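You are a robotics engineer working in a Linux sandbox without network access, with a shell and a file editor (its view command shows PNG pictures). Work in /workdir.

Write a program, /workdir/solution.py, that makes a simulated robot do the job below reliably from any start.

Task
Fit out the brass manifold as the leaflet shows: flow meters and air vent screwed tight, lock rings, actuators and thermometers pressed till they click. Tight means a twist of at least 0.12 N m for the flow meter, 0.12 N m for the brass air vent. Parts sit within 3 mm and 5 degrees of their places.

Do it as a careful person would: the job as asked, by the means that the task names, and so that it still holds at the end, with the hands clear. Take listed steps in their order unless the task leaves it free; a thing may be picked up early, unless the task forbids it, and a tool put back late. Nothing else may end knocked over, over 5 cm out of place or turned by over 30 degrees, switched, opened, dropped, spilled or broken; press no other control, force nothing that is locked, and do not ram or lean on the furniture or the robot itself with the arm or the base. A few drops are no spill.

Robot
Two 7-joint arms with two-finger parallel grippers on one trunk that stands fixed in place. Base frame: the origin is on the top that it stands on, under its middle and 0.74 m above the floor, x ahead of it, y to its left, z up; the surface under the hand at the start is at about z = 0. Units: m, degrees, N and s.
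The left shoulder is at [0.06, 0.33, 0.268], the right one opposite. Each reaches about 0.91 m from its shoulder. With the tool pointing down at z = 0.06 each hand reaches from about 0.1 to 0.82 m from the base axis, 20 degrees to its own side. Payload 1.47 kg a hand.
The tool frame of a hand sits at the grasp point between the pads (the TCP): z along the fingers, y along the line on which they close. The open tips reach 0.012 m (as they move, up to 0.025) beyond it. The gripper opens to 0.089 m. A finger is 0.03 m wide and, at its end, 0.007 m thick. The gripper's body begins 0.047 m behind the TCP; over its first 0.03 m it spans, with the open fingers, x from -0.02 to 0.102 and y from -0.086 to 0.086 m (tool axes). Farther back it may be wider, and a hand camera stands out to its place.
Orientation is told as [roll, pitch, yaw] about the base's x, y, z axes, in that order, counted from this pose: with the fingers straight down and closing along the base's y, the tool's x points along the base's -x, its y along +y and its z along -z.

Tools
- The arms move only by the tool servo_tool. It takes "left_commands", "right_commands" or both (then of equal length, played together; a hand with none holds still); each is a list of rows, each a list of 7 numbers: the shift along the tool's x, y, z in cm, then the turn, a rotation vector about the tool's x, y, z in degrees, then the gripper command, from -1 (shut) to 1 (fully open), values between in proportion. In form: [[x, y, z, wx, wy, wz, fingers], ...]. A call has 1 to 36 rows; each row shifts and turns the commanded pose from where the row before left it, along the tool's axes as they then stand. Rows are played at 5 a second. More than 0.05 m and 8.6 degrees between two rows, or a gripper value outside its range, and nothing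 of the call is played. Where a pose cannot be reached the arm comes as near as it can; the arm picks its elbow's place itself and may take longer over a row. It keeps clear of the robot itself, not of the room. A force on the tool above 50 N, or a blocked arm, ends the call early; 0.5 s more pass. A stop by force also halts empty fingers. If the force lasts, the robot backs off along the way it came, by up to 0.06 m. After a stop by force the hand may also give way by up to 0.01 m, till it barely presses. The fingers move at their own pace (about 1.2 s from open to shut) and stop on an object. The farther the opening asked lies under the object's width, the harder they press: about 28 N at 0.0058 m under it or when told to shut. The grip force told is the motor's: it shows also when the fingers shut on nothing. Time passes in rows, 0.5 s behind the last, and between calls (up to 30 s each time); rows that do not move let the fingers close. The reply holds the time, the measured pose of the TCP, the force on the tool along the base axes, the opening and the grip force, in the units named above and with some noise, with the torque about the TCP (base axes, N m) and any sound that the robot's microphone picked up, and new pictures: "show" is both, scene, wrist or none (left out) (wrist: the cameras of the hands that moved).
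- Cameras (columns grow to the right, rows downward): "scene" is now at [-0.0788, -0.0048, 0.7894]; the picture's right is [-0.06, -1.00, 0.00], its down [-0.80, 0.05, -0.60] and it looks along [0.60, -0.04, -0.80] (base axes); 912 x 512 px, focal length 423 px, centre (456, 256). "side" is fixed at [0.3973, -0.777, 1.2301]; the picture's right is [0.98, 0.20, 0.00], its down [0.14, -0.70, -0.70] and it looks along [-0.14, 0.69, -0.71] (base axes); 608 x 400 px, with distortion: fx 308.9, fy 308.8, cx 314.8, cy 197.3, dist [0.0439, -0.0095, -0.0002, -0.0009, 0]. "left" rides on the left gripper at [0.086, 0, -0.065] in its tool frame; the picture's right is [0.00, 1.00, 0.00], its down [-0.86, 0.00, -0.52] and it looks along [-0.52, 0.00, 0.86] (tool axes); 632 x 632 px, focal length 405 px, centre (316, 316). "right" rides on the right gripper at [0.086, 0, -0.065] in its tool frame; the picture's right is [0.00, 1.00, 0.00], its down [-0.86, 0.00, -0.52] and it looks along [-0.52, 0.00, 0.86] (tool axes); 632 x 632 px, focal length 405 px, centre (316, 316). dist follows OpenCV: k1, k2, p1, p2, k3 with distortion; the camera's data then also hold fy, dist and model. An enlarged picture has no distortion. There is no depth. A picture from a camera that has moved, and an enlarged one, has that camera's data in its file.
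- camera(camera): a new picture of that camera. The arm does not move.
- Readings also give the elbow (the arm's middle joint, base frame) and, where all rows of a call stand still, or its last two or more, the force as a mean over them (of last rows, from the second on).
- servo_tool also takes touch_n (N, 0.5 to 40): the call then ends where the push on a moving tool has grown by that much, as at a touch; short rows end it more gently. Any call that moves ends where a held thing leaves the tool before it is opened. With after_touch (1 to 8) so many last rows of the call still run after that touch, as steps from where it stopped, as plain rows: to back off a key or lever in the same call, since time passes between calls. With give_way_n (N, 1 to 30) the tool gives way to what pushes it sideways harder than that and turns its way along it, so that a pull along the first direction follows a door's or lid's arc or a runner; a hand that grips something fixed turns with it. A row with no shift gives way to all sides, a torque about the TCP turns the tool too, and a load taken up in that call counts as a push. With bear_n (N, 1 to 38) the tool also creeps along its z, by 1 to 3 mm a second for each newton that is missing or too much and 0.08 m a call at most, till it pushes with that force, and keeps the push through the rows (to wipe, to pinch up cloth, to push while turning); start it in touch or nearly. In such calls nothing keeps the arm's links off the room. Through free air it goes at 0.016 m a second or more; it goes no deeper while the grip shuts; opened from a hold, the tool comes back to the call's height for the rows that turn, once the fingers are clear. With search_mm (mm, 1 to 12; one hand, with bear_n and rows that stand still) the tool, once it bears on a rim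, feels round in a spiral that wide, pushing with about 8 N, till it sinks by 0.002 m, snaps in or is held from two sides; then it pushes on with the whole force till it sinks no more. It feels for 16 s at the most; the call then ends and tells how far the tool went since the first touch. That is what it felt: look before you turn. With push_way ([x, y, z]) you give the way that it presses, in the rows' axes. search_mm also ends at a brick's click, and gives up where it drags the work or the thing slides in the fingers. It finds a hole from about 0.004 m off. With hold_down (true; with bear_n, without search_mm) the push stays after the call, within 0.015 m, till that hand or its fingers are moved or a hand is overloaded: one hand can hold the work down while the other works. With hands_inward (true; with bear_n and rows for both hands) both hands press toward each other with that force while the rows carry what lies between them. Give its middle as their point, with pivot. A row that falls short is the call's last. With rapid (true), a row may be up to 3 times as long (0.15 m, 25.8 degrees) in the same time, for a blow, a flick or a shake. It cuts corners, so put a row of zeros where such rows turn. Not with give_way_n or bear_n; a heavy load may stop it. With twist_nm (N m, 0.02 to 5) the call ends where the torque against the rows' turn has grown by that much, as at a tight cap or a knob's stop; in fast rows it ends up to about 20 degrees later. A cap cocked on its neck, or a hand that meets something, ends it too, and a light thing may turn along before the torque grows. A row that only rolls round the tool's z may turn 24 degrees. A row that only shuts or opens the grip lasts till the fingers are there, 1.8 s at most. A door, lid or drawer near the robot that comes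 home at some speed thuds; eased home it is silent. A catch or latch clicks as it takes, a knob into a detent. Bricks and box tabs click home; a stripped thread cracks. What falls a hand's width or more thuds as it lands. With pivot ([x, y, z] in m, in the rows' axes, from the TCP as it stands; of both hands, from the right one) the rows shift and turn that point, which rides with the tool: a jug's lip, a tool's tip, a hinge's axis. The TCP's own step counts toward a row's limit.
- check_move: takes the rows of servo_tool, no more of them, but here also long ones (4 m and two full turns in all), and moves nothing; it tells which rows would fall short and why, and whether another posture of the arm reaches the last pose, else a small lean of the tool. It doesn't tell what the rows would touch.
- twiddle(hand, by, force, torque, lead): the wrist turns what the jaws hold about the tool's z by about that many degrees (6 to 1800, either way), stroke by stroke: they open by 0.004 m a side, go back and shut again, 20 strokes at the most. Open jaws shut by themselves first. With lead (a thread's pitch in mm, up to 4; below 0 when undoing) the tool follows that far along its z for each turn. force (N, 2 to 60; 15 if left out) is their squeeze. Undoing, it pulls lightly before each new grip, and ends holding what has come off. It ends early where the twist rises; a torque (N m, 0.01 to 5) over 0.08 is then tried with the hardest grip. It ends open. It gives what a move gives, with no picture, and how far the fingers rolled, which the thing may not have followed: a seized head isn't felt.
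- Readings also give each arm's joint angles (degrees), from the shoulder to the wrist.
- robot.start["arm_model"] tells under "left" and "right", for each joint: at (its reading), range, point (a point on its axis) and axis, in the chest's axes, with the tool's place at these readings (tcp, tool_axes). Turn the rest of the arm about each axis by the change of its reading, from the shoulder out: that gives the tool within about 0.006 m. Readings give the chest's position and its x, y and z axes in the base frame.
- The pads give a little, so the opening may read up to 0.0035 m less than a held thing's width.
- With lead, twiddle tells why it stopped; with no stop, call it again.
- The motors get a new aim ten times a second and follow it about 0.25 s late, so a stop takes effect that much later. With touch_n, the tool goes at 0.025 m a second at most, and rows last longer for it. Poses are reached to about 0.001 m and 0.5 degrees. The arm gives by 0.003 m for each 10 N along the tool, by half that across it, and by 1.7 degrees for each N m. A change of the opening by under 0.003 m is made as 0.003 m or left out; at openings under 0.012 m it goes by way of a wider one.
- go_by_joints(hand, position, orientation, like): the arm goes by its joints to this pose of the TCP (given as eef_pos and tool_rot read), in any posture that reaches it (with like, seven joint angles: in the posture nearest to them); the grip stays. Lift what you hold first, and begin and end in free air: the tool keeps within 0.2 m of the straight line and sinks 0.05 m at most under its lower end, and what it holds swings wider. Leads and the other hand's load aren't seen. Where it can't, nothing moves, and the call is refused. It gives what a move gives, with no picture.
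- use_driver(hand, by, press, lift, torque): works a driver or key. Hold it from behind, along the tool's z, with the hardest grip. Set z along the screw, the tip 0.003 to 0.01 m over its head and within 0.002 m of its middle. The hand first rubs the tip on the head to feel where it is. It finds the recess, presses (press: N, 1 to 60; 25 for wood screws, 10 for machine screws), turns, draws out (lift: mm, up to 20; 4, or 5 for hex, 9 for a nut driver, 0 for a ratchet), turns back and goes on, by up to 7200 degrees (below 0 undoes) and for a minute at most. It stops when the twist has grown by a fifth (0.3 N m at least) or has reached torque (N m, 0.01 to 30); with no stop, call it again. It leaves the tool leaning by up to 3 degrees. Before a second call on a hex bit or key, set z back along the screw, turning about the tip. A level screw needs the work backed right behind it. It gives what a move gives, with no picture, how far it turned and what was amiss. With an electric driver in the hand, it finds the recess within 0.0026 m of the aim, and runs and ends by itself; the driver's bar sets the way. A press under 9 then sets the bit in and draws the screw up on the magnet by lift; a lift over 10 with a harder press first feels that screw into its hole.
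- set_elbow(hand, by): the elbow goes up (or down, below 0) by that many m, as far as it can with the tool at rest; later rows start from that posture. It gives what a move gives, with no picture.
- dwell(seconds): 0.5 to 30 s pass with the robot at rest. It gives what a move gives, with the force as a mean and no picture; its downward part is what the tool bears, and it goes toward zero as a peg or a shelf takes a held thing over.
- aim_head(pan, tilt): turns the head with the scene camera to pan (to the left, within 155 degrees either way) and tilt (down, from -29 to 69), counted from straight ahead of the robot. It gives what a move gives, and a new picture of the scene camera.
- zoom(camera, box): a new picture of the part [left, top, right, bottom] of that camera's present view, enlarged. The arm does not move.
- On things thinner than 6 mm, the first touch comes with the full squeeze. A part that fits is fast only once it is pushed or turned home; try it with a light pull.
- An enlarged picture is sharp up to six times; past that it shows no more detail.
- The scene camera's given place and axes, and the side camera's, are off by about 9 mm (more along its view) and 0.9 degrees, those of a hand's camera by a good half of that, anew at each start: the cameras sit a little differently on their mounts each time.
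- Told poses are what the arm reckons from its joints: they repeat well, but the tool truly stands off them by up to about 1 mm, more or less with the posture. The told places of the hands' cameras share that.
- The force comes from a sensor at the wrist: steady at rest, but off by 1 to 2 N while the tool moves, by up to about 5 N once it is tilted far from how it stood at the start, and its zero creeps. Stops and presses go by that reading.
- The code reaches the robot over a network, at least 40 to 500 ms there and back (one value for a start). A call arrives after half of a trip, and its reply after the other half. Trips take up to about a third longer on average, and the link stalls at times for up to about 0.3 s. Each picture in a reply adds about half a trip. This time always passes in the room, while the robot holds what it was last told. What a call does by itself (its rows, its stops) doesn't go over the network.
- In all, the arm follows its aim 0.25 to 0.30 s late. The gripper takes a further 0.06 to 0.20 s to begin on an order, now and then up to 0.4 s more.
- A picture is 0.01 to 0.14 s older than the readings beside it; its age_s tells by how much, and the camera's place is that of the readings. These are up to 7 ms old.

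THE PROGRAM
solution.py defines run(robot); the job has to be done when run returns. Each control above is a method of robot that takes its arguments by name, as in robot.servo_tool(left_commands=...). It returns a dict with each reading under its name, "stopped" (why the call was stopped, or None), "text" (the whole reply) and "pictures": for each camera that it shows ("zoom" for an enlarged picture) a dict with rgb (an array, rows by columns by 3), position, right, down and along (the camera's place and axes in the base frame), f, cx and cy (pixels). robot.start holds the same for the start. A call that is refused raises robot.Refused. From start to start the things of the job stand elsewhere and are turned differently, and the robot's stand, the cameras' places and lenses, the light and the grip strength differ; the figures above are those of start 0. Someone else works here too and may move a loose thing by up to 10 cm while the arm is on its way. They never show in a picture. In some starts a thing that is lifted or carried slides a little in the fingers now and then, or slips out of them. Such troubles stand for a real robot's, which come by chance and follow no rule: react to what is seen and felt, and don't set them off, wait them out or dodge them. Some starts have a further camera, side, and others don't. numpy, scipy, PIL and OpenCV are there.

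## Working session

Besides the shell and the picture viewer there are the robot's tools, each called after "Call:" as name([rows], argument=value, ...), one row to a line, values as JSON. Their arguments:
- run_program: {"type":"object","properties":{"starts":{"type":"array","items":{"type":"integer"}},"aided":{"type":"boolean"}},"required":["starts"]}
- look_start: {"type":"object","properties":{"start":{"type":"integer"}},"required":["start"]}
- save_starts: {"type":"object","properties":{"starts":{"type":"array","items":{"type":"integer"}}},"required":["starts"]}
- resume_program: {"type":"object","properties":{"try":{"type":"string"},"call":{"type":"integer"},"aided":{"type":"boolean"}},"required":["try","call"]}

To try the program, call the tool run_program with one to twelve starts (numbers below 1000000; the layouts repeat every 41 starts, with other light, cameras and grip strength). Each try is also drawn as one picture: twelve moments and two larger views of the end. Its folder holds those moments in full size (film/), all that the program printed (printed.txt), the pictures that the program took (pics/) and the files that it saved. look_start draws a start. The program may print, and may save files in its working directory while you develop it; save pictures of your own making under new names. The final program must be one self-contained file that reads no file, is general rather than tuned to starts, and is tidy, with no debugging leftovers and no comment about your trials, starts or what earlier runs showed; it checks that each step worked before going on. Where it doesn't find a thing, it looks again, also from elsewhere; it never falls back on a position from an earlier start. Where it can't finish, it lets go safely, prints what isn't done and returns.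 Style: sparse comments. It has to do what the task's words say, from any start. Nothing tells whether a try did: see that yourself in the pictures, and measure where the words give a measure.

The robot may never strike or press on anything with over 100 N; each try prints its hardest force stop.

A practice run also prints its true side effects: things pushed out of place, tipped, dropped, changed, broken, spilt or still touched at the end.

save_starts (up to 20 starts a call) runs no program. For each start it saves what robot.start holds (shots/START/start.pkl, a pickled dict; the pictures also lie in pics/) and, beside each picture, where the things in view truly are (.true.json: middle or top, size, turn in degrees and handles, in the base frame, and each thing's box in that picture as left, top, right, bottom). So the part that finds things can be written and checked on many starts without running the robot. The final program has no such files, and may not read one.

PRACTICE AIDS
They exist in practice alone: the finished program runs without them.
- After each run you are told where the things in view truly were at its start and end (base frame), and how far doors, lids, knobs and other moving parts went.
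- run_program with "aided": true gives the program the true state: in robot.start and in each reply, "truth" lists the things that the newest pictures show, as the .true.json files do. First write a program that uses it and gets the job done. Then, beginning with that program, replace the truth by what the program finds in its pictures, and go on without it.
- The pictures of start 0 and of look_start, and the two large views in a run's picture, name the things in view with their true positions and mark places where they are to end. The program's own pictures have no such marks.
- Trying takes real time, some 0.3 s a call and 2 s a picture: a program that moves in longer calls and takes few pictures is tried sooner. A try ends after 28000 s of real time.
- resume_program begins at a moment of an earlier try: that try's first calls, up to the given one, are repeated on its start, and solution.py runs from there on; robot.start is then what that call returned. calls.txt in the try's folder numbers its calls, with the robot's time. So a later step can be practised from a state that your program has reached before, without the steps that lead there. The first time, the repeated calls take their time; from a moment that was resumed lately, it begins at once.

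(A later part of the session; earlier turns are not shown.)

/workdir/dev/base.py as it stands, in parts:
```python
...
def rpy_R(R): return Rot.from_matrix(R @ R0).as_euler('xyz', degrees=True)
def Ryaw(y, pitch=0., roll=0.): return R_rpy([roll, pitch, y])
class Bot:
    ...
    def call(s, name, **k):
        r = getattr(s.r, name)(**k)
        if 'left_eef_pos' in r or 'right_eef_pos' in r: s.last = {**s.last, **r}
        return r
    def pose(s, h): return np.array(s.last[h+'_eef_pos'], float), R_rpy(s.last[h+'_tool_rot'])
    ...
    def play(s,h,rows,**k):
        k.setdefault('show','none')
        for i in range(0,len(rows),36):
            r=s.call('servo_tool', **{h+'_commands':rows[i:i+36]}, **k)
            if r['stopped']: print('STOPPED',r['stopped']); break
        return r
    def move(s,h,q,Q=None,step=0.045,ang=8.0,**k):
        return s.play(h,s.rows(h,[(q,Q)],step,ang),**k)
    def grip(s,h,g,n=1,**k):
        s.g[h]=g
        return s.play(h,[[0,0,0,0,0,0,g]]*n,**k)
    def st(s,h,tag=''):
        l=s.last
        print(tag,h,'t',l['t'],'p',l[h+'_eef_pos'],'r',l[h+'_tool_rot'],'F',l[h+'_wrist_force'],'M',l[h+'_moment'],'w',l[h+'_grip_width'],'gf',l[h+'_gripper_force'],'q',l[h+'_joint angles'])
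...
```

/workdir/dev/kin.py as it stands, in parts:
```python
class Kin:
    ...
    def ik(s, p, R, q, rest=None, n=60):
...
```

```bash
cd /workdir; cat runs/007_start0/printed.txt | cut -c1-260 | head -50; python3 -c "
import pickle,cv2,numpy as np
V=pickle.load(open('runs/007_start0/views.pkl','rb'))
for i,v in enumerate(V): print(i,v[0],v[2],v[4],end=' | ')
def sheet(idx,name,n=3):
    ims=[V[i][3]['rgb'][...,::-1].copy() for i in idx]
    for im,i in zip(ims,idx): cv2.putText(im,str(i)+V[i][4],(5,25),0,0.8,(0,255,0),2)
    while len(ims)%n: ims.append(ims[0]*0)
    cv2.imwrite(name,np.vstack([np.hstack(ims[i:i+n]) for i in range(0,len(ims),n)]))
sheet(range(16,24),'v/a.png',4);sheet(range(24,32),'v/b.png',4)
"
```

```text
goj [  0.   -7.6   0.  108.5   0.   79.1   0. ] 2.218525301853344e-06
 left t 7.9 p [0.5004, 0.3296, 0.3292] r [0.1, -0.1, -179.9] F [-0.1, -0.1, 0.1] M [0.0, -0.01, 0.0] w 0.0889 gf 0.1 q [3.4, -7.5, -3.1, 108.4, -0.3, 79.2, 0.4]
goj [  0.   -7.6   0.  108.5  -0.   79.1  -0. ] 2.228971598961868e-06
 right t 11.8 p [0.4998, -0.3306, 0.3295] r [-0.2, -0.2, -179.8] F [-0.1, 0.0, 0.0] M [0.0, -0.01, 0.01] w 0.0889 gf 0.0 q [4.1, -7.5, -4.0, 108.4, -0.3, 79.3, 0.0]
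cal right t 14.9 p [0.4416, 0.0, 0.2391] r [0.0, 0.1, 179.9] F [0.2, 0.1, 0.1] M [-0.02, 0.02, 0.0] w 0.0889 gf 0.1 q [22.7, 6.5, 19.1, 107.8, -2.4, 66.0, 42.8]
cal right t 18.1 p [0.4701, -0.0591, 0.2005] r [0.0, 0.1, 179.9] F [-0.2, -0.1, -0.1] M [0.01, -0.02, 0.0] w 0.0889 gf 0.1 q [18.3, 5.8, 15.7, 115.0, -1.9, 59.3, 34.9]
cal right t 21.7 p [0.4698, 0.059, 0.1994] r [0.1, 0.0, 179.9] F [0.1, 0.0, 0.2] M [0.0, 0.01, 0.0] w 0.0889 gf 0.1 q [23.9, 21.0, 23.1, 96.3, -9.0, 64.6, 49.6]
cal right t 27.1 p [0.4697, -0.0002, 0.2102] r [-0.2, 0.2, -89.5] F [0.0, 0.4, 0.2] M [-0.06, 0.01, 0.0] w 0.0889 gf 0.0 q [8.2, 13.6, 33.4, 105.6, -8.1, 63.3, -46.0]
cal right t 30.4 p [0.4703, -0.0005, 0.2095] r [0.1, 0.2, -135.3] F [0.1, 0.3, -0.2] M [-0.06, 0.01, 0.01] w 0.0889 gf 0.0 q [12.9, 12.8, 28.2, 105.8, -6.9, 62.8, -1.1]
cal right t 35.6 p [0.4701, 0.0004, 0.2101] r [0.1, -0.1, 134.9] F [-0.2, 0.3, 0.0] M [-0.05, -0.03, 0.0] w 0.0889 gf 0.0 q [21.4, 12.3, 18.9, 105.4, -4.4, 63.1, 87.1]
cal right t 38.9 p [0.4702, 0.0005, 0.2096] r [-0.2, 0.1, 89.9] F [0.3, 0.0, 0.2] M [0.0, 0.05, 0.0] w 0.0889 gf 0.1 q [25.5, 12.0, 14.6, 105.6, -3.6, 62.8, 131.5]
cal left t 49.9 p [0.4408, 0.0017, 0.2404] r [-0.1, 0.2, -180.0] F [0.1, 0.1, 0.0] M [-0.01, 0.01, -0.01] w 0.0889 gf 0.0 q [22.0, 6.2, 19.7, 108.0, -2.5, 66.2, 42.6]
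cal left t 52.6 p [0.4693, -0.0606, 0.1992] r [-0.1, -0.2, -179.9] F [0.0, -0.1, 0.0] M [0.01, 0.01, -0.02] w 0.0889 gf 0.1 q [23.7, 21.3, 23.5, 95.9, -9.1, 64.9, 49.7]
cal left t 56.0 p [0.4704, 0.0577, 0.1994] r [0.0, -0.1, -179.9] F [-0.1, -0.1, 0.3] M [0.01, -0.01, 0.0] w 0.0889 gf 0.1 q [13.6, 6.4, 20.7, 114.6, -2.5, 59.6, 35.5]
cal left t 62.2 p [0.4697, -0.0001, 0.2108] r [0.1, 0.1, -89.9] F [-0.1, 0.1, 0.3] M [-0.02, -0.01, 0.0] w 0.0889 gf 0.1 q [24.1, 12.0, 16.1, 105.5, -3.9, 63.1, 131.7]
cal left t 65.5 p [0.4698, 0.0, 0.2096] r [0.1, 0.2, -135.4] F [-0.1, 0.3, 0.4] M [-0.04, -0.01, -0.01] w 0.0889 gf 0.1 q [20.6, 12.2, 19.9, 105.8, -4.8, 62.8, 86.9]
cal left t 70.7 p [0.4702, 0.0009, 0.2098] r [-0.1, 0.1, 135.1] F [0.0, 0.2, 0.5] M [-0.02, 0.0, 0.0] w 0.0889 gf 0.0 q [13.2, 12.8, 27.9, 105.8, -6.8, 62.9, -1.3]
cal left t 74.0 p [0.4693, -0.0004, 0.2094] r [-0.2, -0.1, 89.4] F [-0.1, 0.0, 0.2] M [-0.01, -0.01, -0.01] w 0.0889 gf 0.1 q [9.4, 13.4, 32.4, 105.8, -8.2, 63.0, -45.8]
observer left t 86.5 p [0.5485, 0.0202, 0.3152] r [0.4, -58.6, -90.6] F [-0.1, 0.2, 0.8] M [0.07, -0.01, 0.02] w 0.0889 gf 0.1 q [-5.1, 8.2, 21.5, 109.8, 63.7, 62.1, 73.1]
down right t 93.0 p [0.4991, -0.2299, 0.0542] r [0.2, -0.2, 179.9] F [0.4, -0.1, -0.1] M [0.01, 0.06, 0.0] w 0.0399 gf 0.0 q [10.9, 13.4, 1.9, 132.4, -1.0, 34.4, 13.8]
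meter gripped right t 94.5 p [0.4998, -0.2297, 0.0543] r [0.2, -0.2, -179.6] F [0.7, -0.4, -0.1] M [0.04, 0.11, 0.0] w 0.0258 gf 28.2 q [10.8, 13.5, 2.0, 132.3, -1.1, 34.5, 13.3]
lift right t 98.3 p [0.4995, -0.2294, 0.0942] r [-0.3, -0.1, 179.9] F [0.4, -0.4, -0.7] M [0.05, 0.06, 0.0] w 0.0258 gf 27.8 q [10.5, 8.1, 2.3, 131.3, 0.0, 40.6, 12.9]
back right t 116.2 p [0.499, -0.2305, 0.0547] r [-0.2, 0.0, 179.9] F [0.4, -0.3, -0.4] M [0.04, 0.06, 0.0] w 0.0258 gf 28.1 q [5.1, 13.2, 7.5, 132.8, -2.7, 34.1, 14.7]
down right t 125.2 p [0.3801, -0.2302, 0.0689] r [-0.1, -0.2, -179.7] F [0.4, 0.3, 0.0] M [-0.04, 0.07, 0.01] w 0.0517 gf 0.0 q [6.6, -7.7, 11.0, 155.7, 3.2, 32.2, 14.6]
vent gripped right t 127.3 p [0.3801, -0.2301, 0.0691] r [-0.1, -0.2, -179.7] F [0.5, 0.4, 0.2] M [-0.01, 0.09, 0.0] w 0.0376 gf 27.7 q [6.7, -7.8, 11.0, 155.7, 3.2, 32.2, 14.6]
STOPPED stopped in row 4 (right hand): the held thing left the tool; the commanded pose is now the measured one
lift right t 130.5 p [0.3796, -0.2304, 0.1085] r [-0.1, -0.2, 179.8] F [0.5, 0.0, -0.5] M [0.0, 0.08, -0.01] w 0.0053 gf 1.0 q [7.0, -14.7, 10.5, 153.8, 4.4, 40.9, 14.2]
back right t 148.7 p [0.3802, -0.2301, 0.0693] r [-0.3, 0.0, -179.9] F [0.1, 0.3, -0.1] M [-0.04, 0.02, 0.0] w 0.0 gf 22.9 q [-5.2, -8.5, 23.4, 155.8, 6.8, 32.1, 12.1]
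down right t 158.5 p [0.4852, -0.3052, 0.0381] r [0.3, -0.2, -180.0] F [0.1, 0.4, -0.2] M [-0.05, 0.02, 0.0] w 0.041 gf 0.0 q [-10.5, 12.5, 13.5, 137.9, -6.3, 30.3, 8.1]
ring gripped right t 160.0 p [0.4852, -0.3051, 0.0382] r [0.3, -0.2, -180.0] F [0.4, 0.2, -0.4] M [-0.02, 0.06, -0.01] w 0.027 gf 28.1 q [-10.5, 12.5, 13.5, 137.9, -6.3, 30.3, 8.1]
lift right t 163.1 p [0.4841, -0.3046, 0.0795] r [-0.2, 0.0, -180.0] F [0.3, 0.1, -0.2] M [-0.02, 0.05, 0.0] w 0.027 gf 27.9 q [-11.3, 6.0, 14.6, 137.5, -2.3, 36.7, 5.0]
back right t 183.0 p [0.4857, -0.3057, 0.0387] r [-0.3, 0.2, -179.9] F [0.3, 0.3, -0.2] M [-0.05, 0.06, 0.0] w 0.027 gf 27.8 q [-22.1, 13.2, 24.4, 138.1, -10.2, 30.0, 10.5]
observer right t 196.6 p [0.5488, -0.019, 0.3166] r [0.6, -58.8, 89.7] F [0.3, 1.1, -0.1] M [-0.04, 0.02, 0.03] w 0.0889 gf 0.1 q [-21.5, 9.9, 39.5, 109.7, 60.9, 59.9, 74.9]
down left t 201.8 p [0.4755, 0.225, 0.0637] r [-0.2, -0.1, -179.7] F [0.1, 0.2, 0.4] M [-0.04, 0.04, 0.0] w 0.0566 gf 0.0 q [-0.9, 9.0, 15.0, 137.0, -4.4, 34.5, 17.8]
act gripped left t 203.9 p [0.4755, 0.2254, 0.0638] r [0.1, 0.0, -179.7] F [-0.1, 0.3, 0.6] M [-0.02, 0.01, 0.0] w 0.0426 gf 27.6 q [-1.1, 8.9, 15.0, 137.2, -3.9, 34.3, 17.3]
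lift left t 206.8 p [0.4747, 0.2246, 0.1038] r [0.1, 0.1, 179.7] F [0.0, 0.3, -0.7] M [-0.04, 0.01, -0.01] w 0.0426 gf 27.0 q [-1.4, 3.2, 15.6, 135.9, -1.2, 41.0, 14.9]
back left t 225.0 p [0.4747, 0.2252, 0.0642] r [0.3, 0.0, -179.7] F [-0.2, 0.1, -0.3] M [-0.01, -0.02, 0.01] w 0.0426 gf 27.5 q [-9.4, 9.1, 23.2, 137.3, -5.8, 34.3, 18.5]
down left t 233.2 p [0.5408, 0.3157, 0.0631] r [0.1, -0.1, -179.9] F [-0.2, 0.2, 0.5] M [-0.02, -0.02, 0.0] w 0.0562 gf 0.0 q [-16.6, 17.6, 18.5, 125.4, -8.8, 38.3, 8.1]
therm gripped left t 235.2 p [0.5408, 0.3156, 0.0634] r [0.0, -0.1, -179.9] F [-0.3, 0.1, 0.6] M [-0.02, -0.03, 0.0] w 0.0407 gf 27.2 q [-16.6, 17.5, 18.5, 125.5, -8.8, 38.2, 8.1]
lift left t 238.3 p [0.5394, 0.3153, 0.1043] r [0.1, -0.1, -179.9] F [-0.2, 0.2, -0.2] M [-0.03, -0.02, 0.0] w 0.0407 gf 27.4 q [-17.3, 12.4, 19.5, 124.4, -5.8, 44.1, 6.0]
back left t 256.4 p [0.5397, 0.3157, 0.0647] r [-0.3, -0.2, 179.9] F [-0.3, 0.1, 0.0] M [-0.01, -0.04, 0.01] w 0.0407 gf 27.3 q [-21.5, 17.9, 23.6, 125.5, -11.8, 38.8, 10.3]
0 right None cal | 1 right None cal | 2 right None cal | 3 right None cal | 4 right None cal | 5 right None cal | 6 right None cal | 7 right None cal | 8 left None cal | 9 left None cal | 10 left None cal | 11 left None cal | 12 left None cal | 13 left None cal | 14 left None cal | 15 left None cal | 16 right None meter above | 17 right None meter gripped | 18 right None meter held | 19 right [166, 300, 466, 600] meter held | 20 left None meter side | 21 left [216, 216, 416, 416] meter side | 22 left None meter side2 | 23 left [216, 216, 416, 416] meter side2 | 24 right None vent above | 25 right None vent gripped | 26 right None vent held | 27 right [166, 300, 466, 600] vent held | 28 left None vent side | 29 left [216, 216, 416, 416] vent side | 30 left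 None vent side2 | 31 left [216, 216, 416, 416] vent side2 | 32 right None ring above | 33 right None ring gripped | 34 right None ring held | 35 right [166, 300, 466, 600] ring held | 36 left None ring side | 37 left [216, 216, 416, 416] ring side | 38 left None ring side2 | 39 left [216, 216, 416, 416] ring side2 | 40 left None act above | 41 left None act gripped | 42 left None act held | 43 left [166, 300, 466, 600] act held | 44 right None act side | 45 right [216, 216, 416, 416] act side | 46 right None act side2 | 47 right [216, 216, 416, 416] act side2 | 48 left None therm above | 49 left None therm gripped | 50 left None therm held | 51 left [166, 300, 466, 600] therm held | 52 right None therm side | 53 right [216, 216, 416, 416] therm side | 54 right None therm side2 | 55 right [216, 216, 416, 416] therm side2 | 
```

View /workdir/v/a.png

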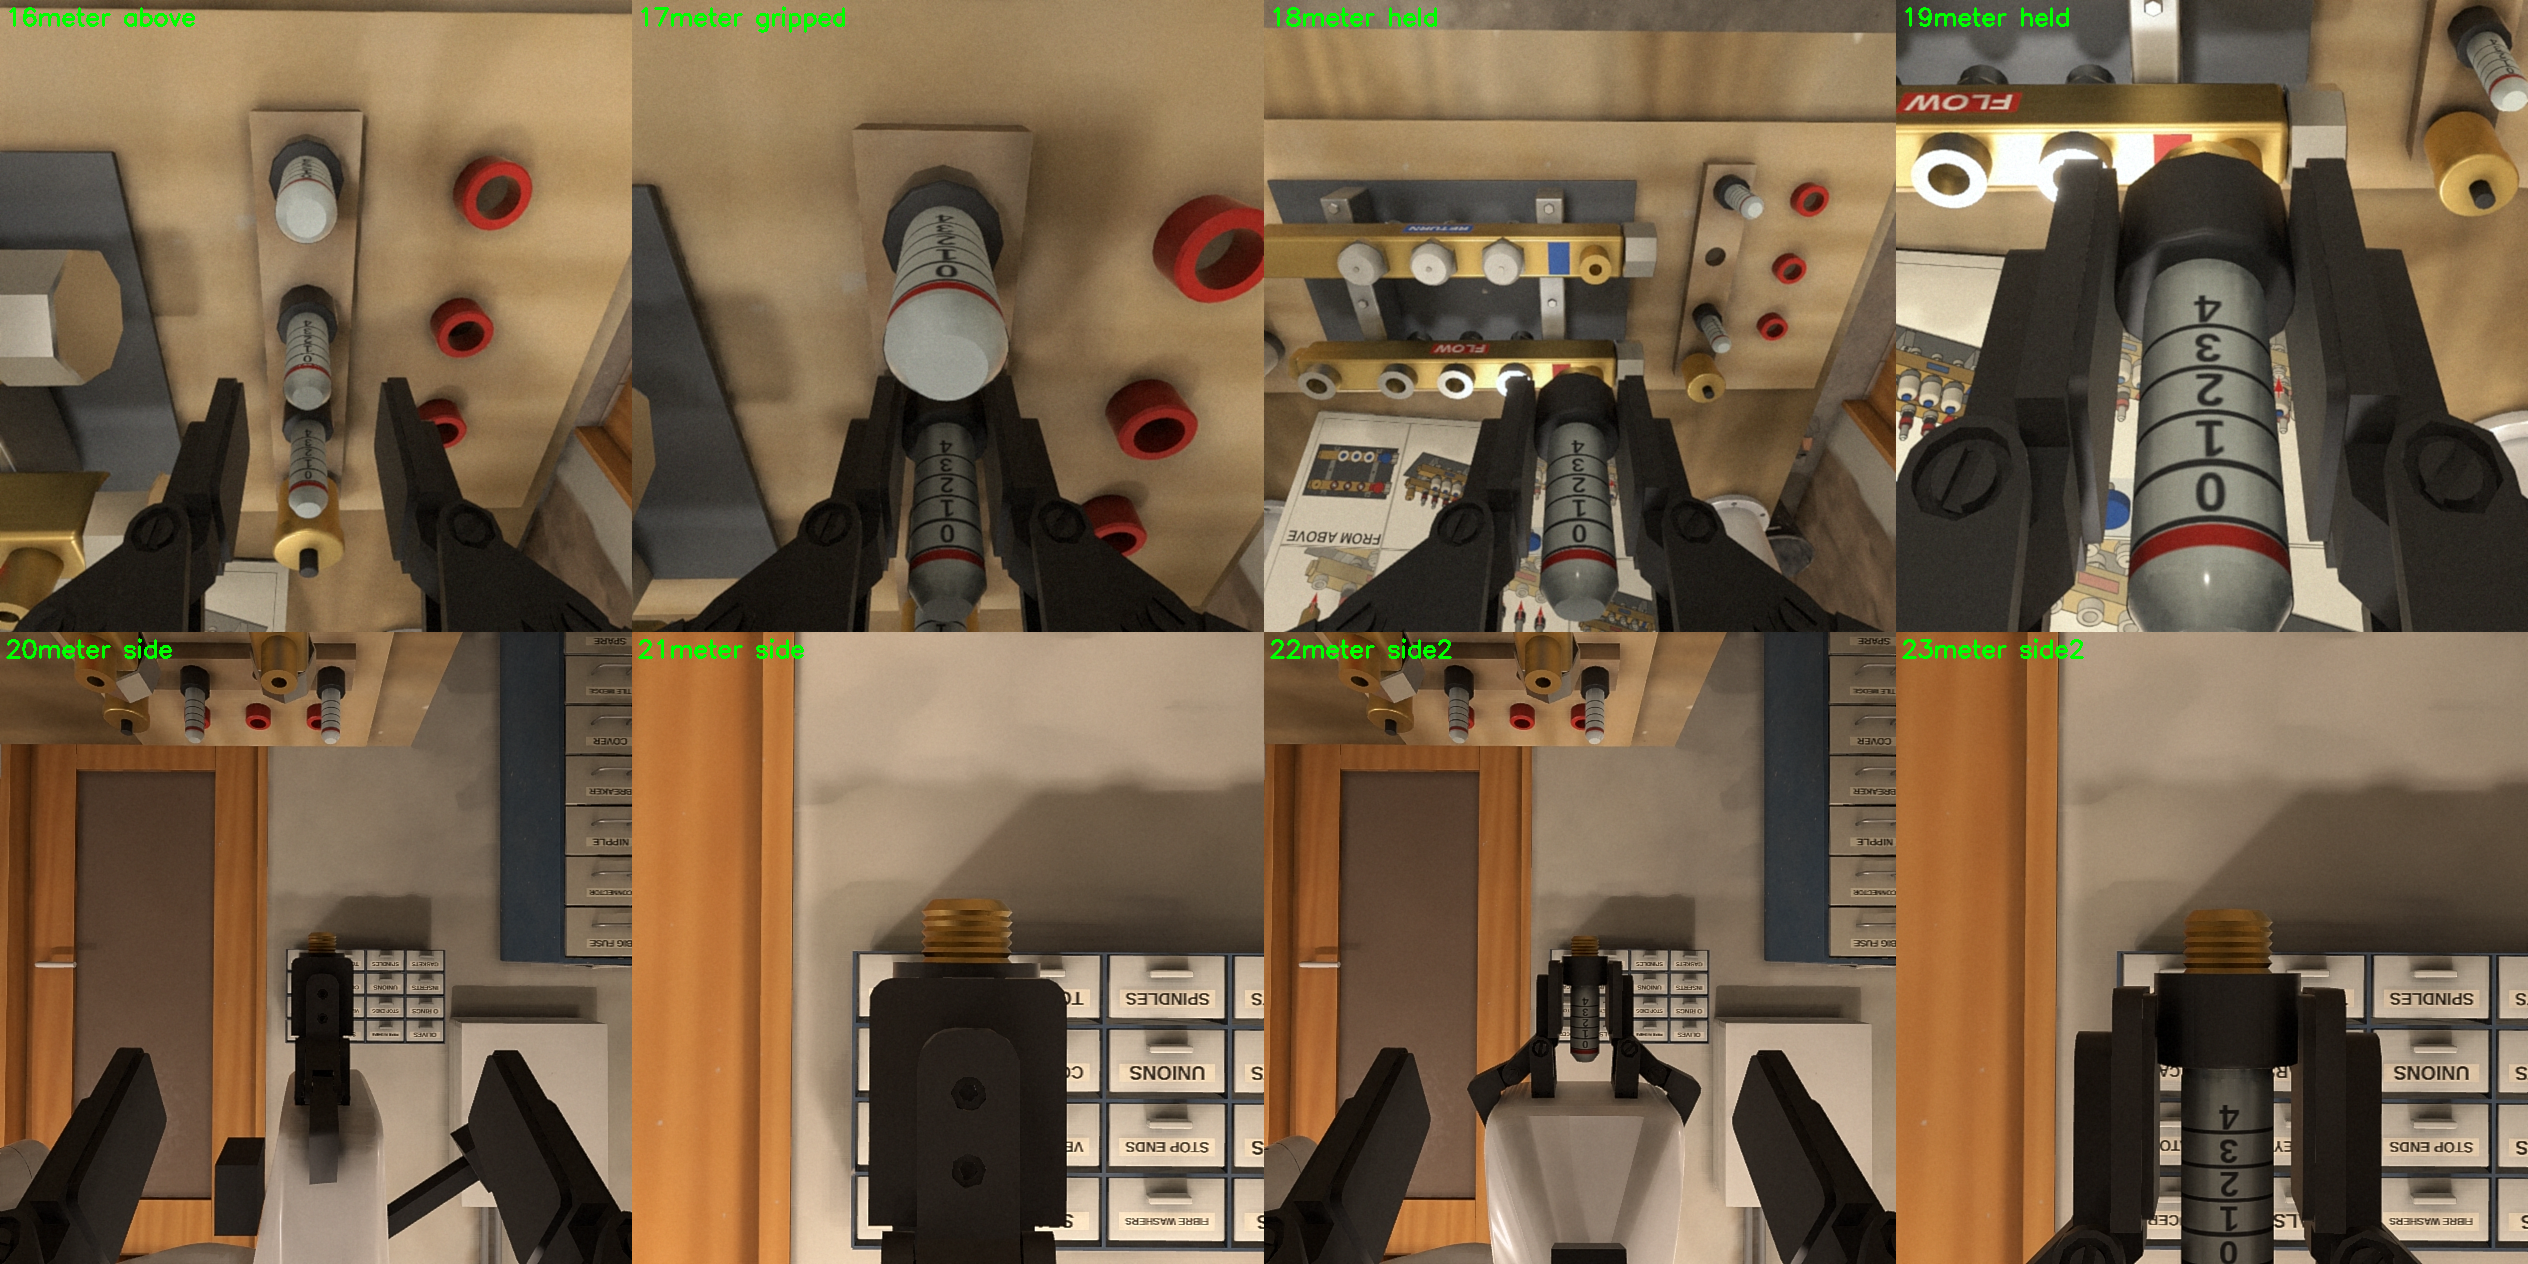

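View /workdir/v/b.png

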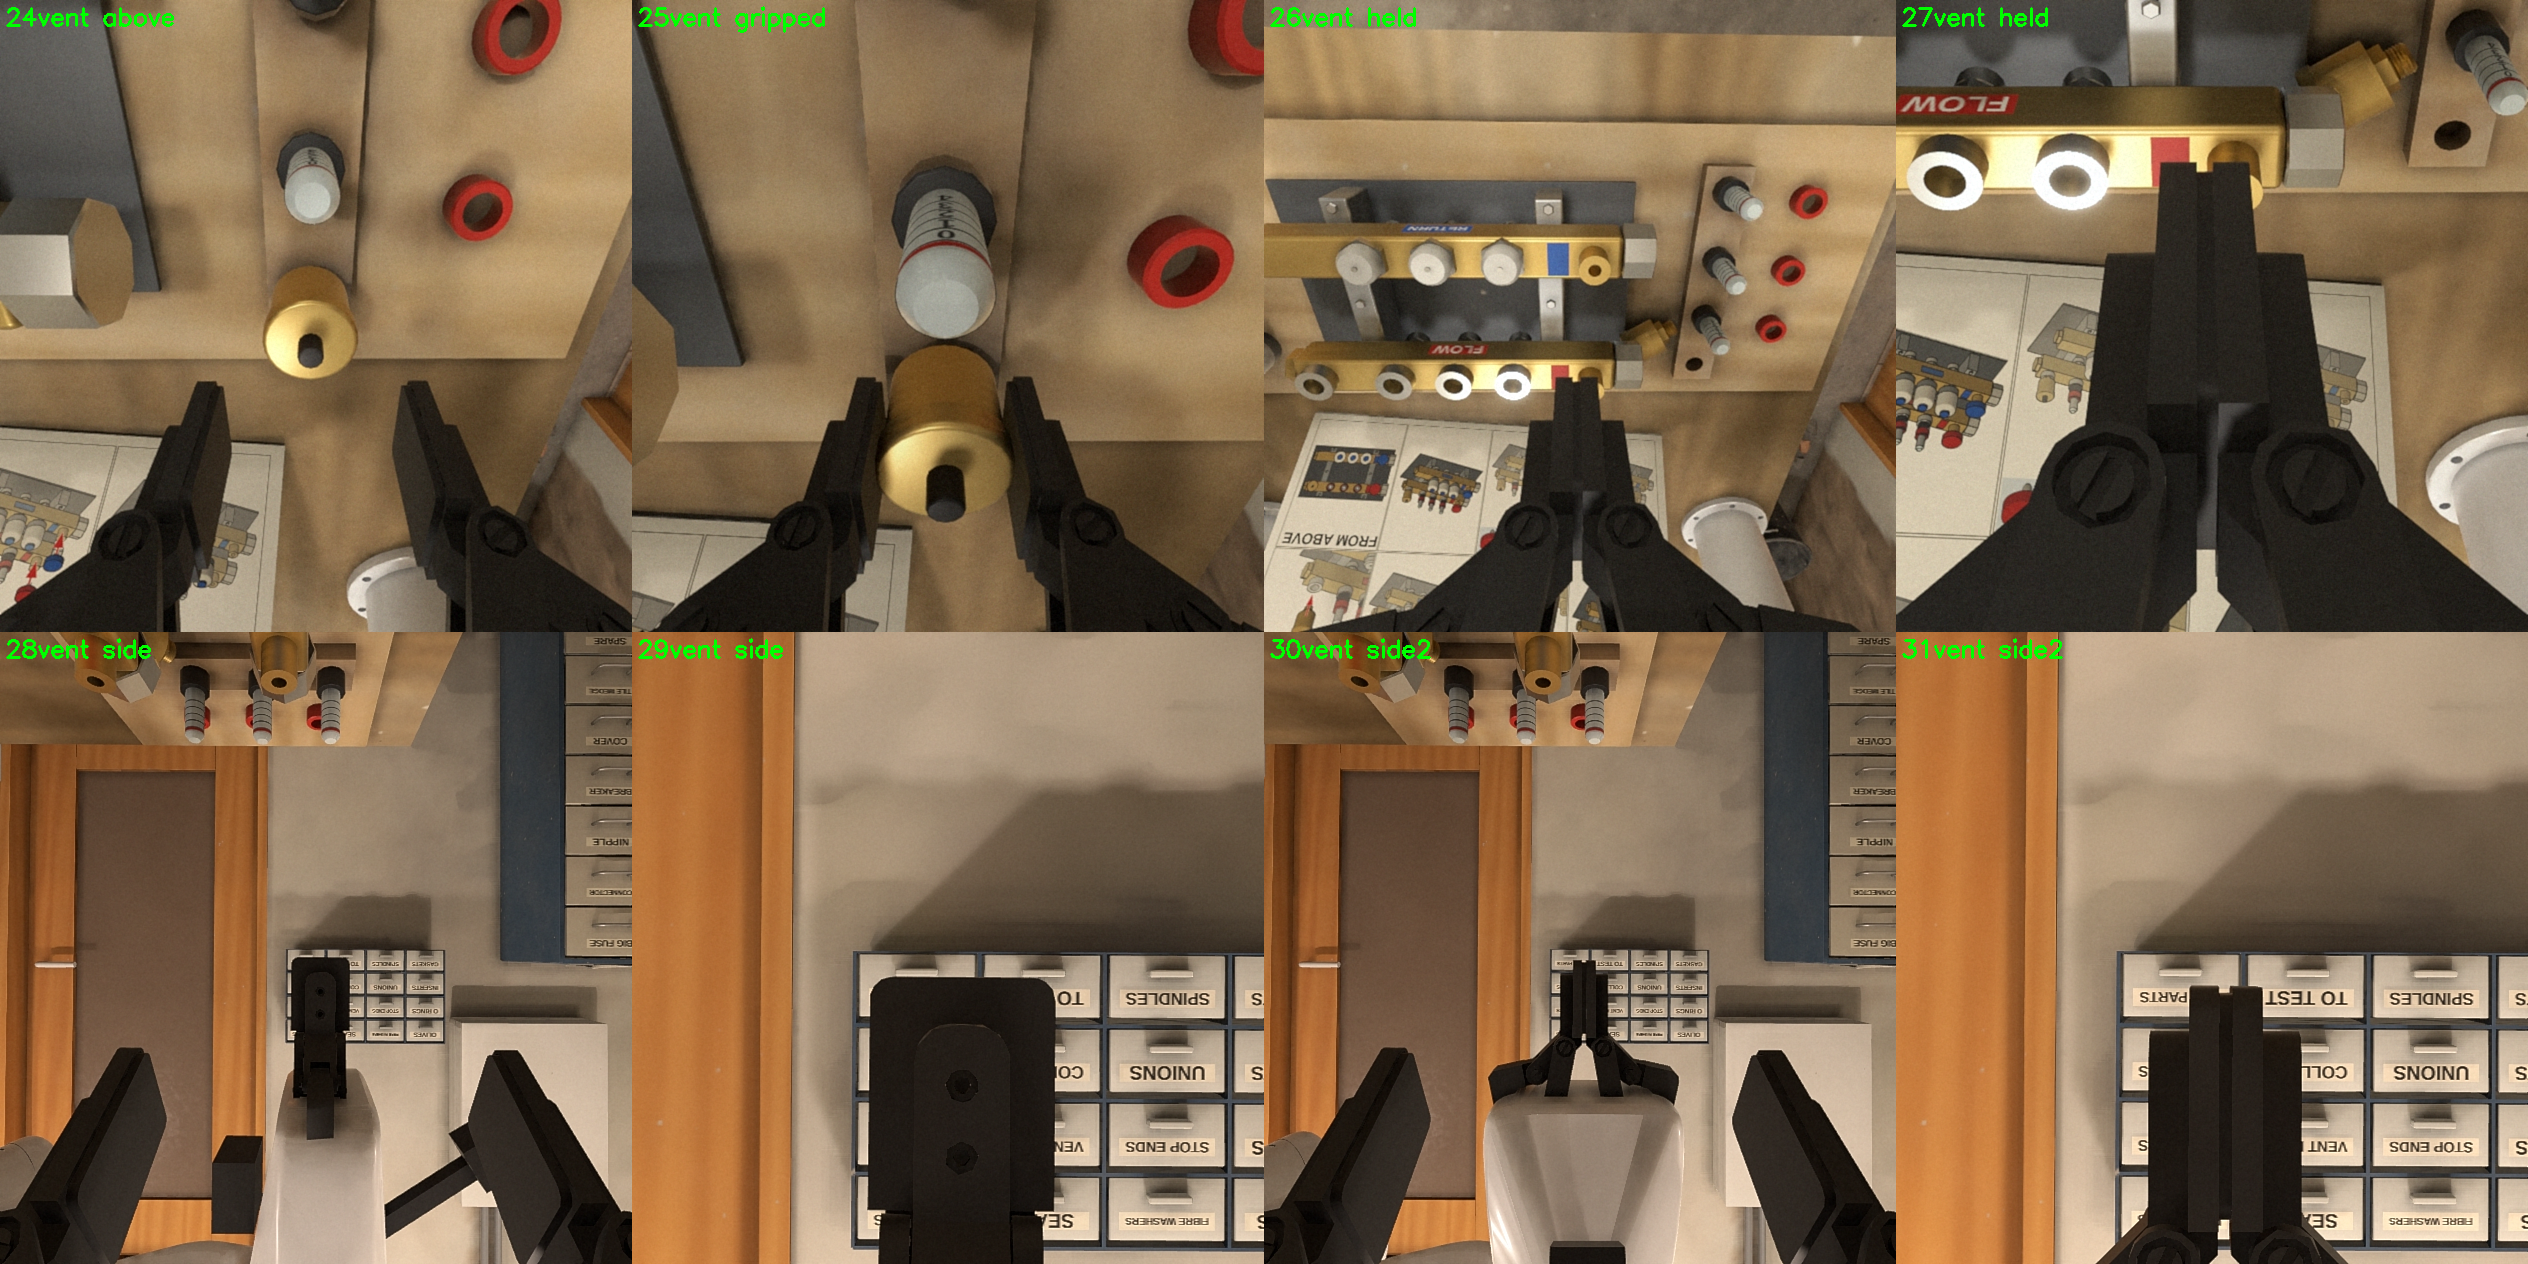

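```bash
cd /workdir; cat > dev/sheet.py <<'EOF'
import pickle,cv2,numpy as np,sys
def sheet(V,idx,name,n=3,sc=1.0):
    ims=[V[i][3]['rgb'][...,::-1].copy() for i in idx]
    for im,i in zip(ims,idx): cv2.putText(im,str(i)+V[i][4],(5,25),0,0.8,(0,255,0),2)
    while len(ims)%n: ims.append(ims[0]*0)
    im=np.vstack([np.hstack(ims[i:i+n]) for i in range(0,len(ims),n)])
    cv2.imwrite(name,cv2.resize(im,None,fx=sc,fy=sc,interpolation=cv2.INTER_AREA))
if __name__=='__main__':
    V=pickle.load(open(sys.argv[1]+'/views.pkl','rb'))
    sheet(V,eval(sys.argv[2]),sys.argv[3],int(sys.argv[4]),float(sys.argv[5]))
EOF
python3 dev/sheet.py runs/007_start0 "[32,34,35,39,40,42,43,47,48,50,51,55]" v/a.png 4 0.7
```

```text
(no output)
```

View /workdir/v/a.png

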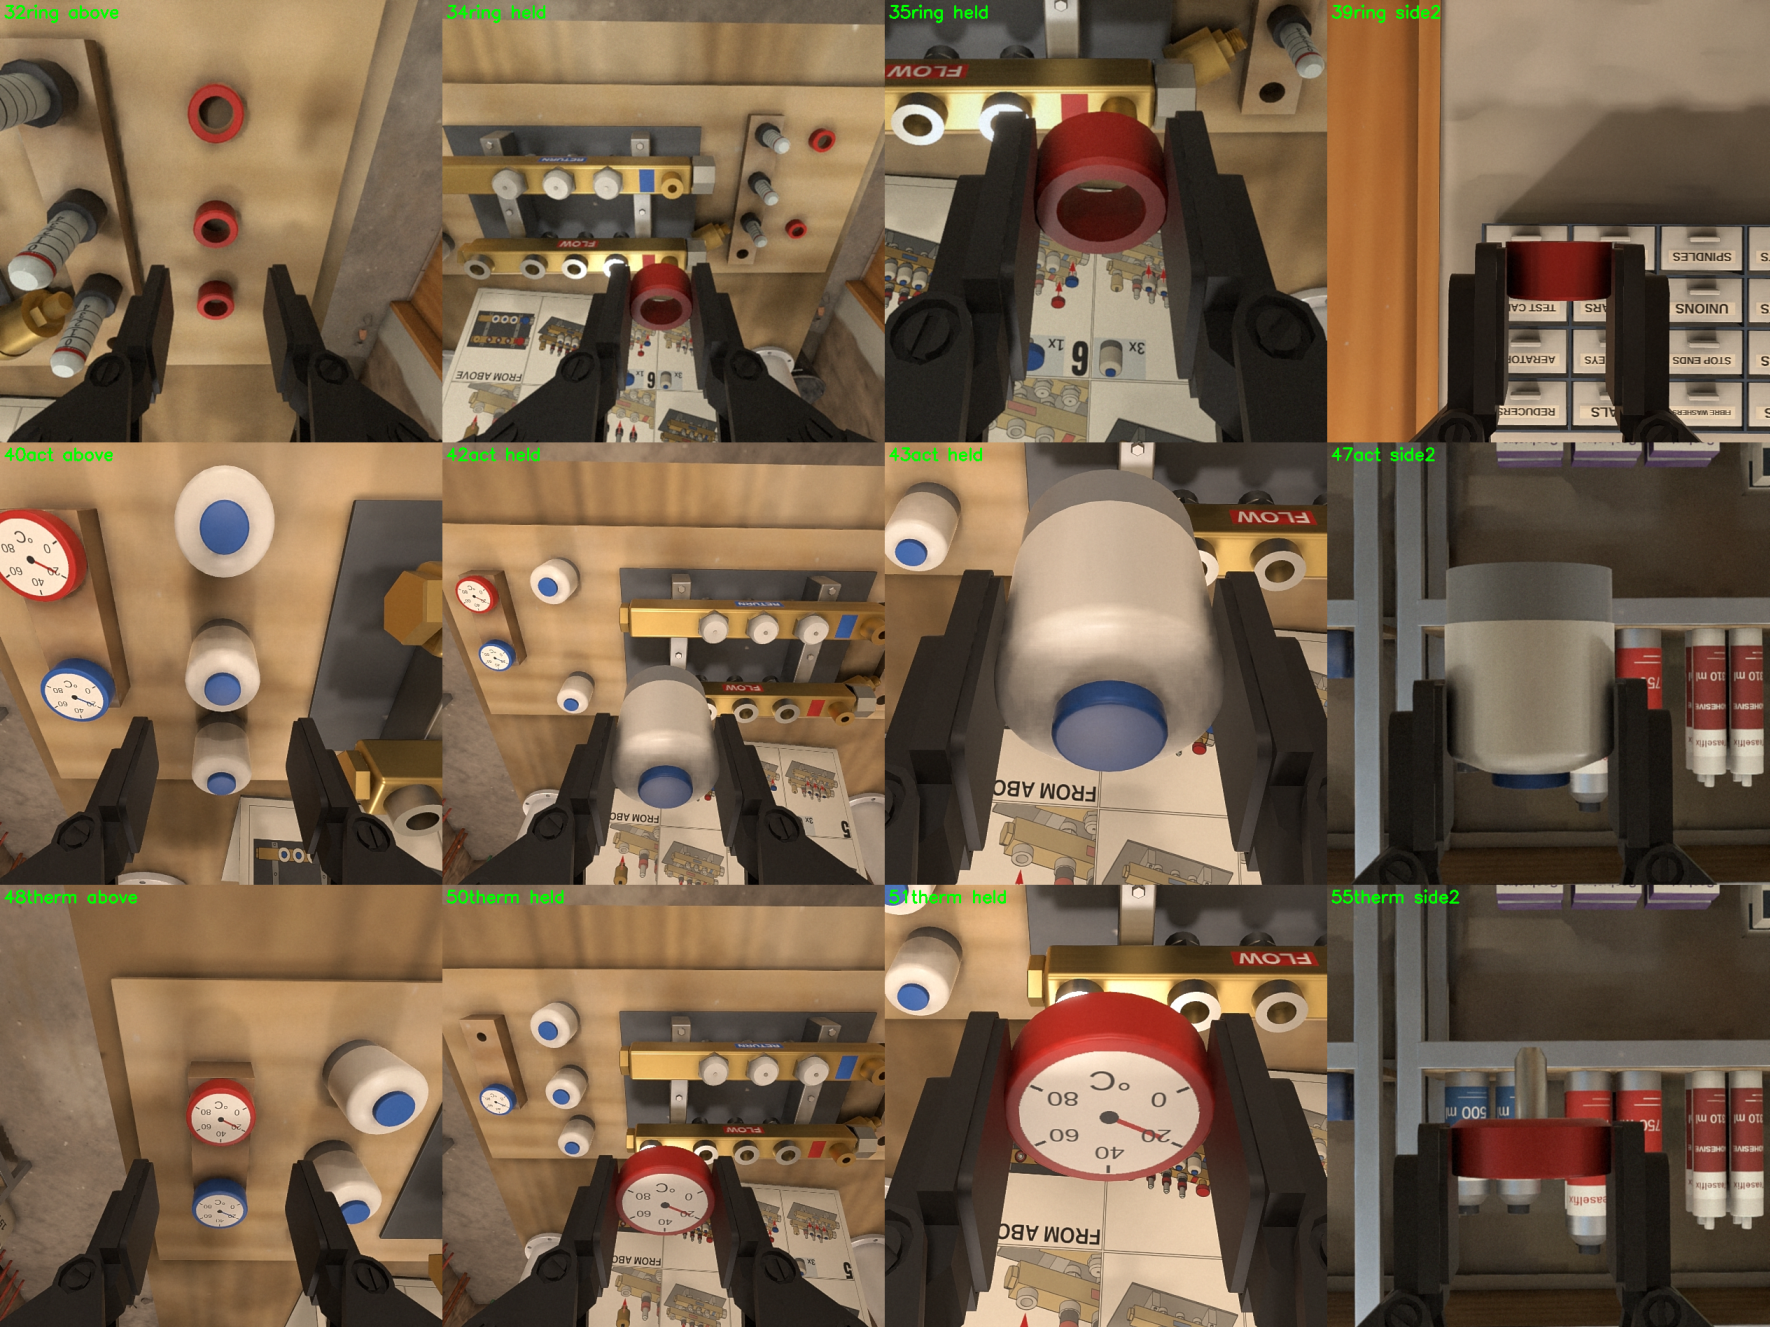

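```bash
cd /workdir; cat > dev/e3.py <<'EOF'
def G(w): return float(np.clip(2*w/0.089-1,-1,1))
def tip(w): return 0.012+0.055*(np.sqrt(1-(0.645-(0.089-w)/0.11)**2)-0.7643)
def extra(r):
    ls=[l for l in r['text'].split('\n') if not any(l.startswith(k) for k in ('t:','left_','right_','chest','head'))]
    print('    >>',ls,{k:v for k,v in r.items() if not any(k.startswith(q) for q in ('t','left_','right_','chest','head','pictures'))})
def run(robot):
    b=Bot(robot); out=[]
    K={h:Kin(robot.start,h) for h in ('left','right')}
    def goj(h,p,R):
        q,e=K[h].ik(np.array(p),R,np.radians([0,10,0,90,0,80,0]),rest=0)
        r=b.call('go_by_joints',hand=h,position=list(map(float,p)),orientation=list(map(float,rpy_R(R))),like=list(map(float,np.degrees(q))))
    def snap(h,tag,zs=()):
        b.call('dwell',seconds=0.5)
        for z in (None,)+tuple(zs):
            pic=b.pic(h,z); out.append((h,b.pose(h),z,pic,tag,{k:v for k,v in b.last.items() if k!='pictures'}))
    def truth(n):
        r=b.call('camera',camera='scene'); print('    truth',[(t['name'],t['centre'],t['yaw'],t['tilt']) for t in r['truth'] if n in t['name']])
    def fine(h,p,R):
        for i in range(2):
            b.move(h,p,R)
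    b.move('left',[0.42,0.3,0.38]); b.move('right',[0.42,-0.3,0.38])
    goj('left',[0.5,0.33,0.33],Ryaw(180)); goj('right',[0.5,-0.33,0.33],Ryaw(180))
    def pick(h,name,p,w,ztip,yaw=180):
        z=ztip+tip(w); R=Ryaw(yaw)
        b.g[h]=G(w+0.014)
        b.move(h,[p[0],p[1],0.25],R); b.move(h,[p[0],p[1],z+0.05],R); fine(h,[p[0],p[1],z],R)
        b.grip(h,-1); b.st(h,name+' gripped')
        r=b.move(h,[p[0],p[1],z+0.04],R,step=0.01); b.st(h,'lift'); extra(r)
        b.move(h,[p[0],p[1],0.25],R)
        return z
    def over(h,p,z,yaw):
        R=Ryaw(yaw); b.move(h,[p[0],p[1],0.25],R); b.move(h,[p[0],p[1],z],R); fine(h,[p[0],p[1],z],R); b.st(h,'over')
    def creep(h,n,d=0.1,**k):
        r=b.play(h,[[0,0,d,0,0,0,b.g[h]]]*n,**k); b.st(h,'creep'); extra(r); return r
    h='right'
    z=pick(h,'meter',[0.5,-0.23],0.026,0.030); below=z-0.015
    over(h,[0.415,0],0.102+below+0.004,-90); snap(h,'meter over')
    creep(h,20,touch_n=4); truth('meter'); snap(h,'meter touch')
    r=b.call('twiddle',hand=h,by=360,force=20,torque=0.2,lead=2.0); b.st(h,'twiddle'); extra(r); truth('meter')
    for i in range(2):
        r=b.call('twiddle',hand=h,by=1080,force=20,torque=0.2,lead=2.0); b.st(h,'twiddle'); extra(r); truth('meter')
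    b.g[h]=G(0.036); b.grip(h,G(0.036)); snap(h,'meter done'); b.move(h,[0.415,0,0.25]); snap(h,'meter done')
    z=pick(h,'ring',[0.485,-0.305],0.027,0.014); below=z-0.012
    over(h,[0.415,0],0.160+below+0.004,-90); snap(h,'ring over')
    creep(h,30,d=0.2,touch_n=4); truth('ring')
    for i in range(6): creep(h,2,touch_n=8)
    truth('ring')
    b.grip(h,G(0.04)); snap(h,'ring done'); b.move(h,[0.415,0,0.25]); snap(h,'ring done')
    z=pick(h,'vent',[0.38,-0.23],0.038,0.040); below=z-0.015
    over(h,[0.415,0.115],0.102+below+0.004,-90); snap(h,'vent over')
    creep(h,20,touch_n=4); truth('vent')
    for i in range(2):
        r=b.call('twiddle',hand=h,by=1440,force=20,torque=0.2,lead=2.0); b.st(h,'twiddle'); extra(r); truth('vent')
    b.grip(h,G(0.05)); b.move(h,[0.415,0.115,0.25]); snap(h,'vent done')
    b.move(h,[0.5,-0.35,0.3],Ryaw(180))
    h='left'
    z=pick(h,'act',[0.475,0.225],0.043,0.034,yaw=180); below=z-0.012
    over(h,[0.525,0],0.109+below+0.004,90); snap(h,'act over')
    creep(h,25,touch_n=4); truth('act')
    for i in range(6): creep(h,2,touch_n=8)
    truth('act')
    b.grip(h,G(0.055)); b.move(h,[0.525,0,0.25]); snap(h,'act done')
    z=pick(h,'therm',[0.54,0.315],0.041,0.040,yaw=180); below=z-0.020
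    over(h,[0.415,-0.115],0.109+below+0.004,90); snap(h,'therm over')
    creep(h,25,touch_n=4); truth('therm')
    for i in range(6): creep(h,2,touch_n=8)
    truth('therm')
    b.grip(h,G(0.055)); b.move(h,[0.415,-0.115,0.25]); snap(h,'therm done')
    pickle.dump(out,open('views.pkl','wb'))
EOF
cat dev/base.py dev/kin.py dev/e3.py > solution.py
```

```text
(no output)
```

Call:
run_program(starts=[3], aided=true)

```text
start 3: the program ran to its end; ended at 409 s after 137 calls; force stops 0; side effects: none; picture: runs/008_start3/film.png
truly, at the start (base frame, m): red lock ring middle [0.55, -0.305, 0.019], turned 90.0 degrees; flow meter middle [0.56, -0.23, 0.05], turned 90.0 degrees; flow meter middle [0.5, -0.23, 0.05], turned 90.0 degrees; white actuator middle [0.395, 0.225, 0.039], turned 90.0 degrees; red lock ring middle [0.485, -0.305, 0.019], turned 90.0 degrees; red lock ring middle [0.42, -0.305, 0.019], turned 90.0 degrees; brass air vent middle [0.38, -0.23, 0.047], turned 90.0 degrees; flow meter middle [0.44, -0.23, 0.05], turned 90.0 degrees; white actuator middle [0.555, 0.225, 0.039], turned 90.0 degrees; red thermometer middle [0.54, 0.315, 0.036], turned 90.0 degrees; white actuator middle [0.475, 0.225, 0.039], turned 90.0 degrees; blue thermometer middle [0.46, 0.315, 0.036], turned 90.0 degrees; manifold leaflet middle [0.196, -0.041, 0.133], turned 84.0 degrees; brass manifold middle [0.47, -0.004, 0.061], turned 90.0 degrees; manifold kit board middle [0.47, 0.0, 0.019], turned 90.0 degrees
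truly, at the end (base frame, m): red lock ring middle [0.55, -0.305, 0.019], turned 90.0 degrees; flow meter middle [0.56, -0.23, 0.05], turned 90.0 degrees; flow meter middle [0.415, -0.001, 0.125], turned 106.0 degrees; white actuator middle [0.395, 0.225, 0.039], turned 90.0 degrees; red lock ring middle [0.415, -0.001, 0.124], turned 180.0 degrees; red lock ring middle [0.42, -0.305, 0.019], turned 90.0 degrees; brass air vent middle [0.415, 0.115, 0.122], turned -176.0 degrees; flow meter middle [0.44, -0.23, 0.05], turned 90.0 degrees; white actuator middle [0.555, 0.225, 0.039], turned 90.0 degrees; red thermometer middle [0.415, -0.117, 0.113], turned 0.0 degrees; white actuator middle [0.525, -0.001, 0.123], turned 0.0 degrees; blue thermometer middle [0.46, 0.315, 0.036], turned 90.0 degrees; brass manifold middle [0.47, -0.004, 0.061], turned 90.0 degrees; manifold kit board middle [0.47, 0.0, 0.019], turned 90.0 degrees; manifold leaflet middle [0.196, -0.041, 0.133], turned 84.0 degrees
e, as far along as the tool got", "left joints allow a turn about the tool's z of": [170.0, -220.0], 'stopped in row 13 (left hand)': "the force on the tool changed by as much as was asked; the commanded pose now lies on the row's line, as far along as the tool got"}
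    truth [('red thermometer', [0.415, -0.117, 0.12], 0.0, 0), ('blue thermometer', [0.46, 0.315, 0.036], 90.0, 0)]
creep left t 395.3 p [0.4153, -0.1152, 0.147] r [-0.3, -0.3, 90.0] F [-0.7, 2.3, 3.7] M [-0.06, 0.08, 0.01] w 0.0408 gf 27.4 q [30.8, 25.3, 24.2, 99.4, -12.4, 57.9, -30.3]
    >> ["left joints allow a turn about the tool's z of: [170.0, -220.0]"] {'stopped': None, "left joints allow a turn about the tool's z of": [170.0, -220.0]}
creep left t 396.7 p [0.4154, -0.1154, 0.1465] r [-0.3, -0.3, 90.0] F [-1.4, 3.5, 6.3] M [-0.02, 0.13, 0.01] w 0.0408 gf 27.5 q [30.8, 25.4, 24.2, 99.4, -12.5, 57.9, -30.3]
    >> ["left joints allow a turn about the tool's z of: [170.0, -220.0]"] {'stopped': None, "left joints allow a turn about the tool's z of": [170.0, -220.0]}
creep left t 398.0 p [0.4153, -0.1152, 0.1463] r [-0.4, -0.1, 90.0] F [-1.2, 2.8, 7.9] M [-0.04, 0.11, 0.02] w 0.0408 gf 28.4 q [30.8, 25.3, 24.2, 99.7, -12.5, 57.5, -30.3]
    >> ["left joints allow a turn about the tool's z of: [170.0, -220.0]"] {'stopped': None, "left joints allow a turn about the tool's z of": [170.0, -220.0]}
creep left t 399.4 p [0.4154, -0.1153, 0.1454] r [-0.4, -0.2, 90.0] F [-1.8, 4.1, 10.0] M [-0.08, 0.14, 0.01] w 0.0408 gf 27.9 q [30.8, 25.4, 24.2, 99.7, -12.5, 57.4, -30.3]
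    >> ["left joints allow a turn about the tool's z of: [170.0, -220.0]"] {'stopped': None, "left joints allow a turn about the tool's z of": [170.0, -220.0]}
creep left t 400.8 p [0.4153, -0.1154, 0.1411] r [-0.4, -0.1, 90.0] F [-0.1, 1.4, 6.0] M [-0.04, 0.1, 0.02] w 0.0408 gf 27.9 q [30.8, 25.6, 24.1, 100.1, -12.6, 56.8, -30.2]
    >> ["left joints allow a turn about the tool's z of: [170.0, -220.0]"] {'stopped': None, "left joints allow a turn about the tool's z of": [170.0, -220.0]}
creep left t 402.2 p [0.4155, -0.1153, 0.1404] r [-0.4, -0.1, 90.0] F [-0.5, 2.5, 7.9] M [-0.06, 0.16, 0.03] w 0.0408 gf 27.2 q [30.9, 25.7, 24.1, 100.1, -12.7, 56.7, -30.1]
    >> ["left joints allow a turn about the tool's z of: [170.0, -220.0]"] {'stopped': None, "left joints allow a turn about the tool's z of": [170.0, -220.0]}
    truth [('red thermometer', [0.415, -0.117, 0.113], 0.0, 1), ('blue thermometer', [0.46, 0.315, 0.036], 90.0, 0)]
```

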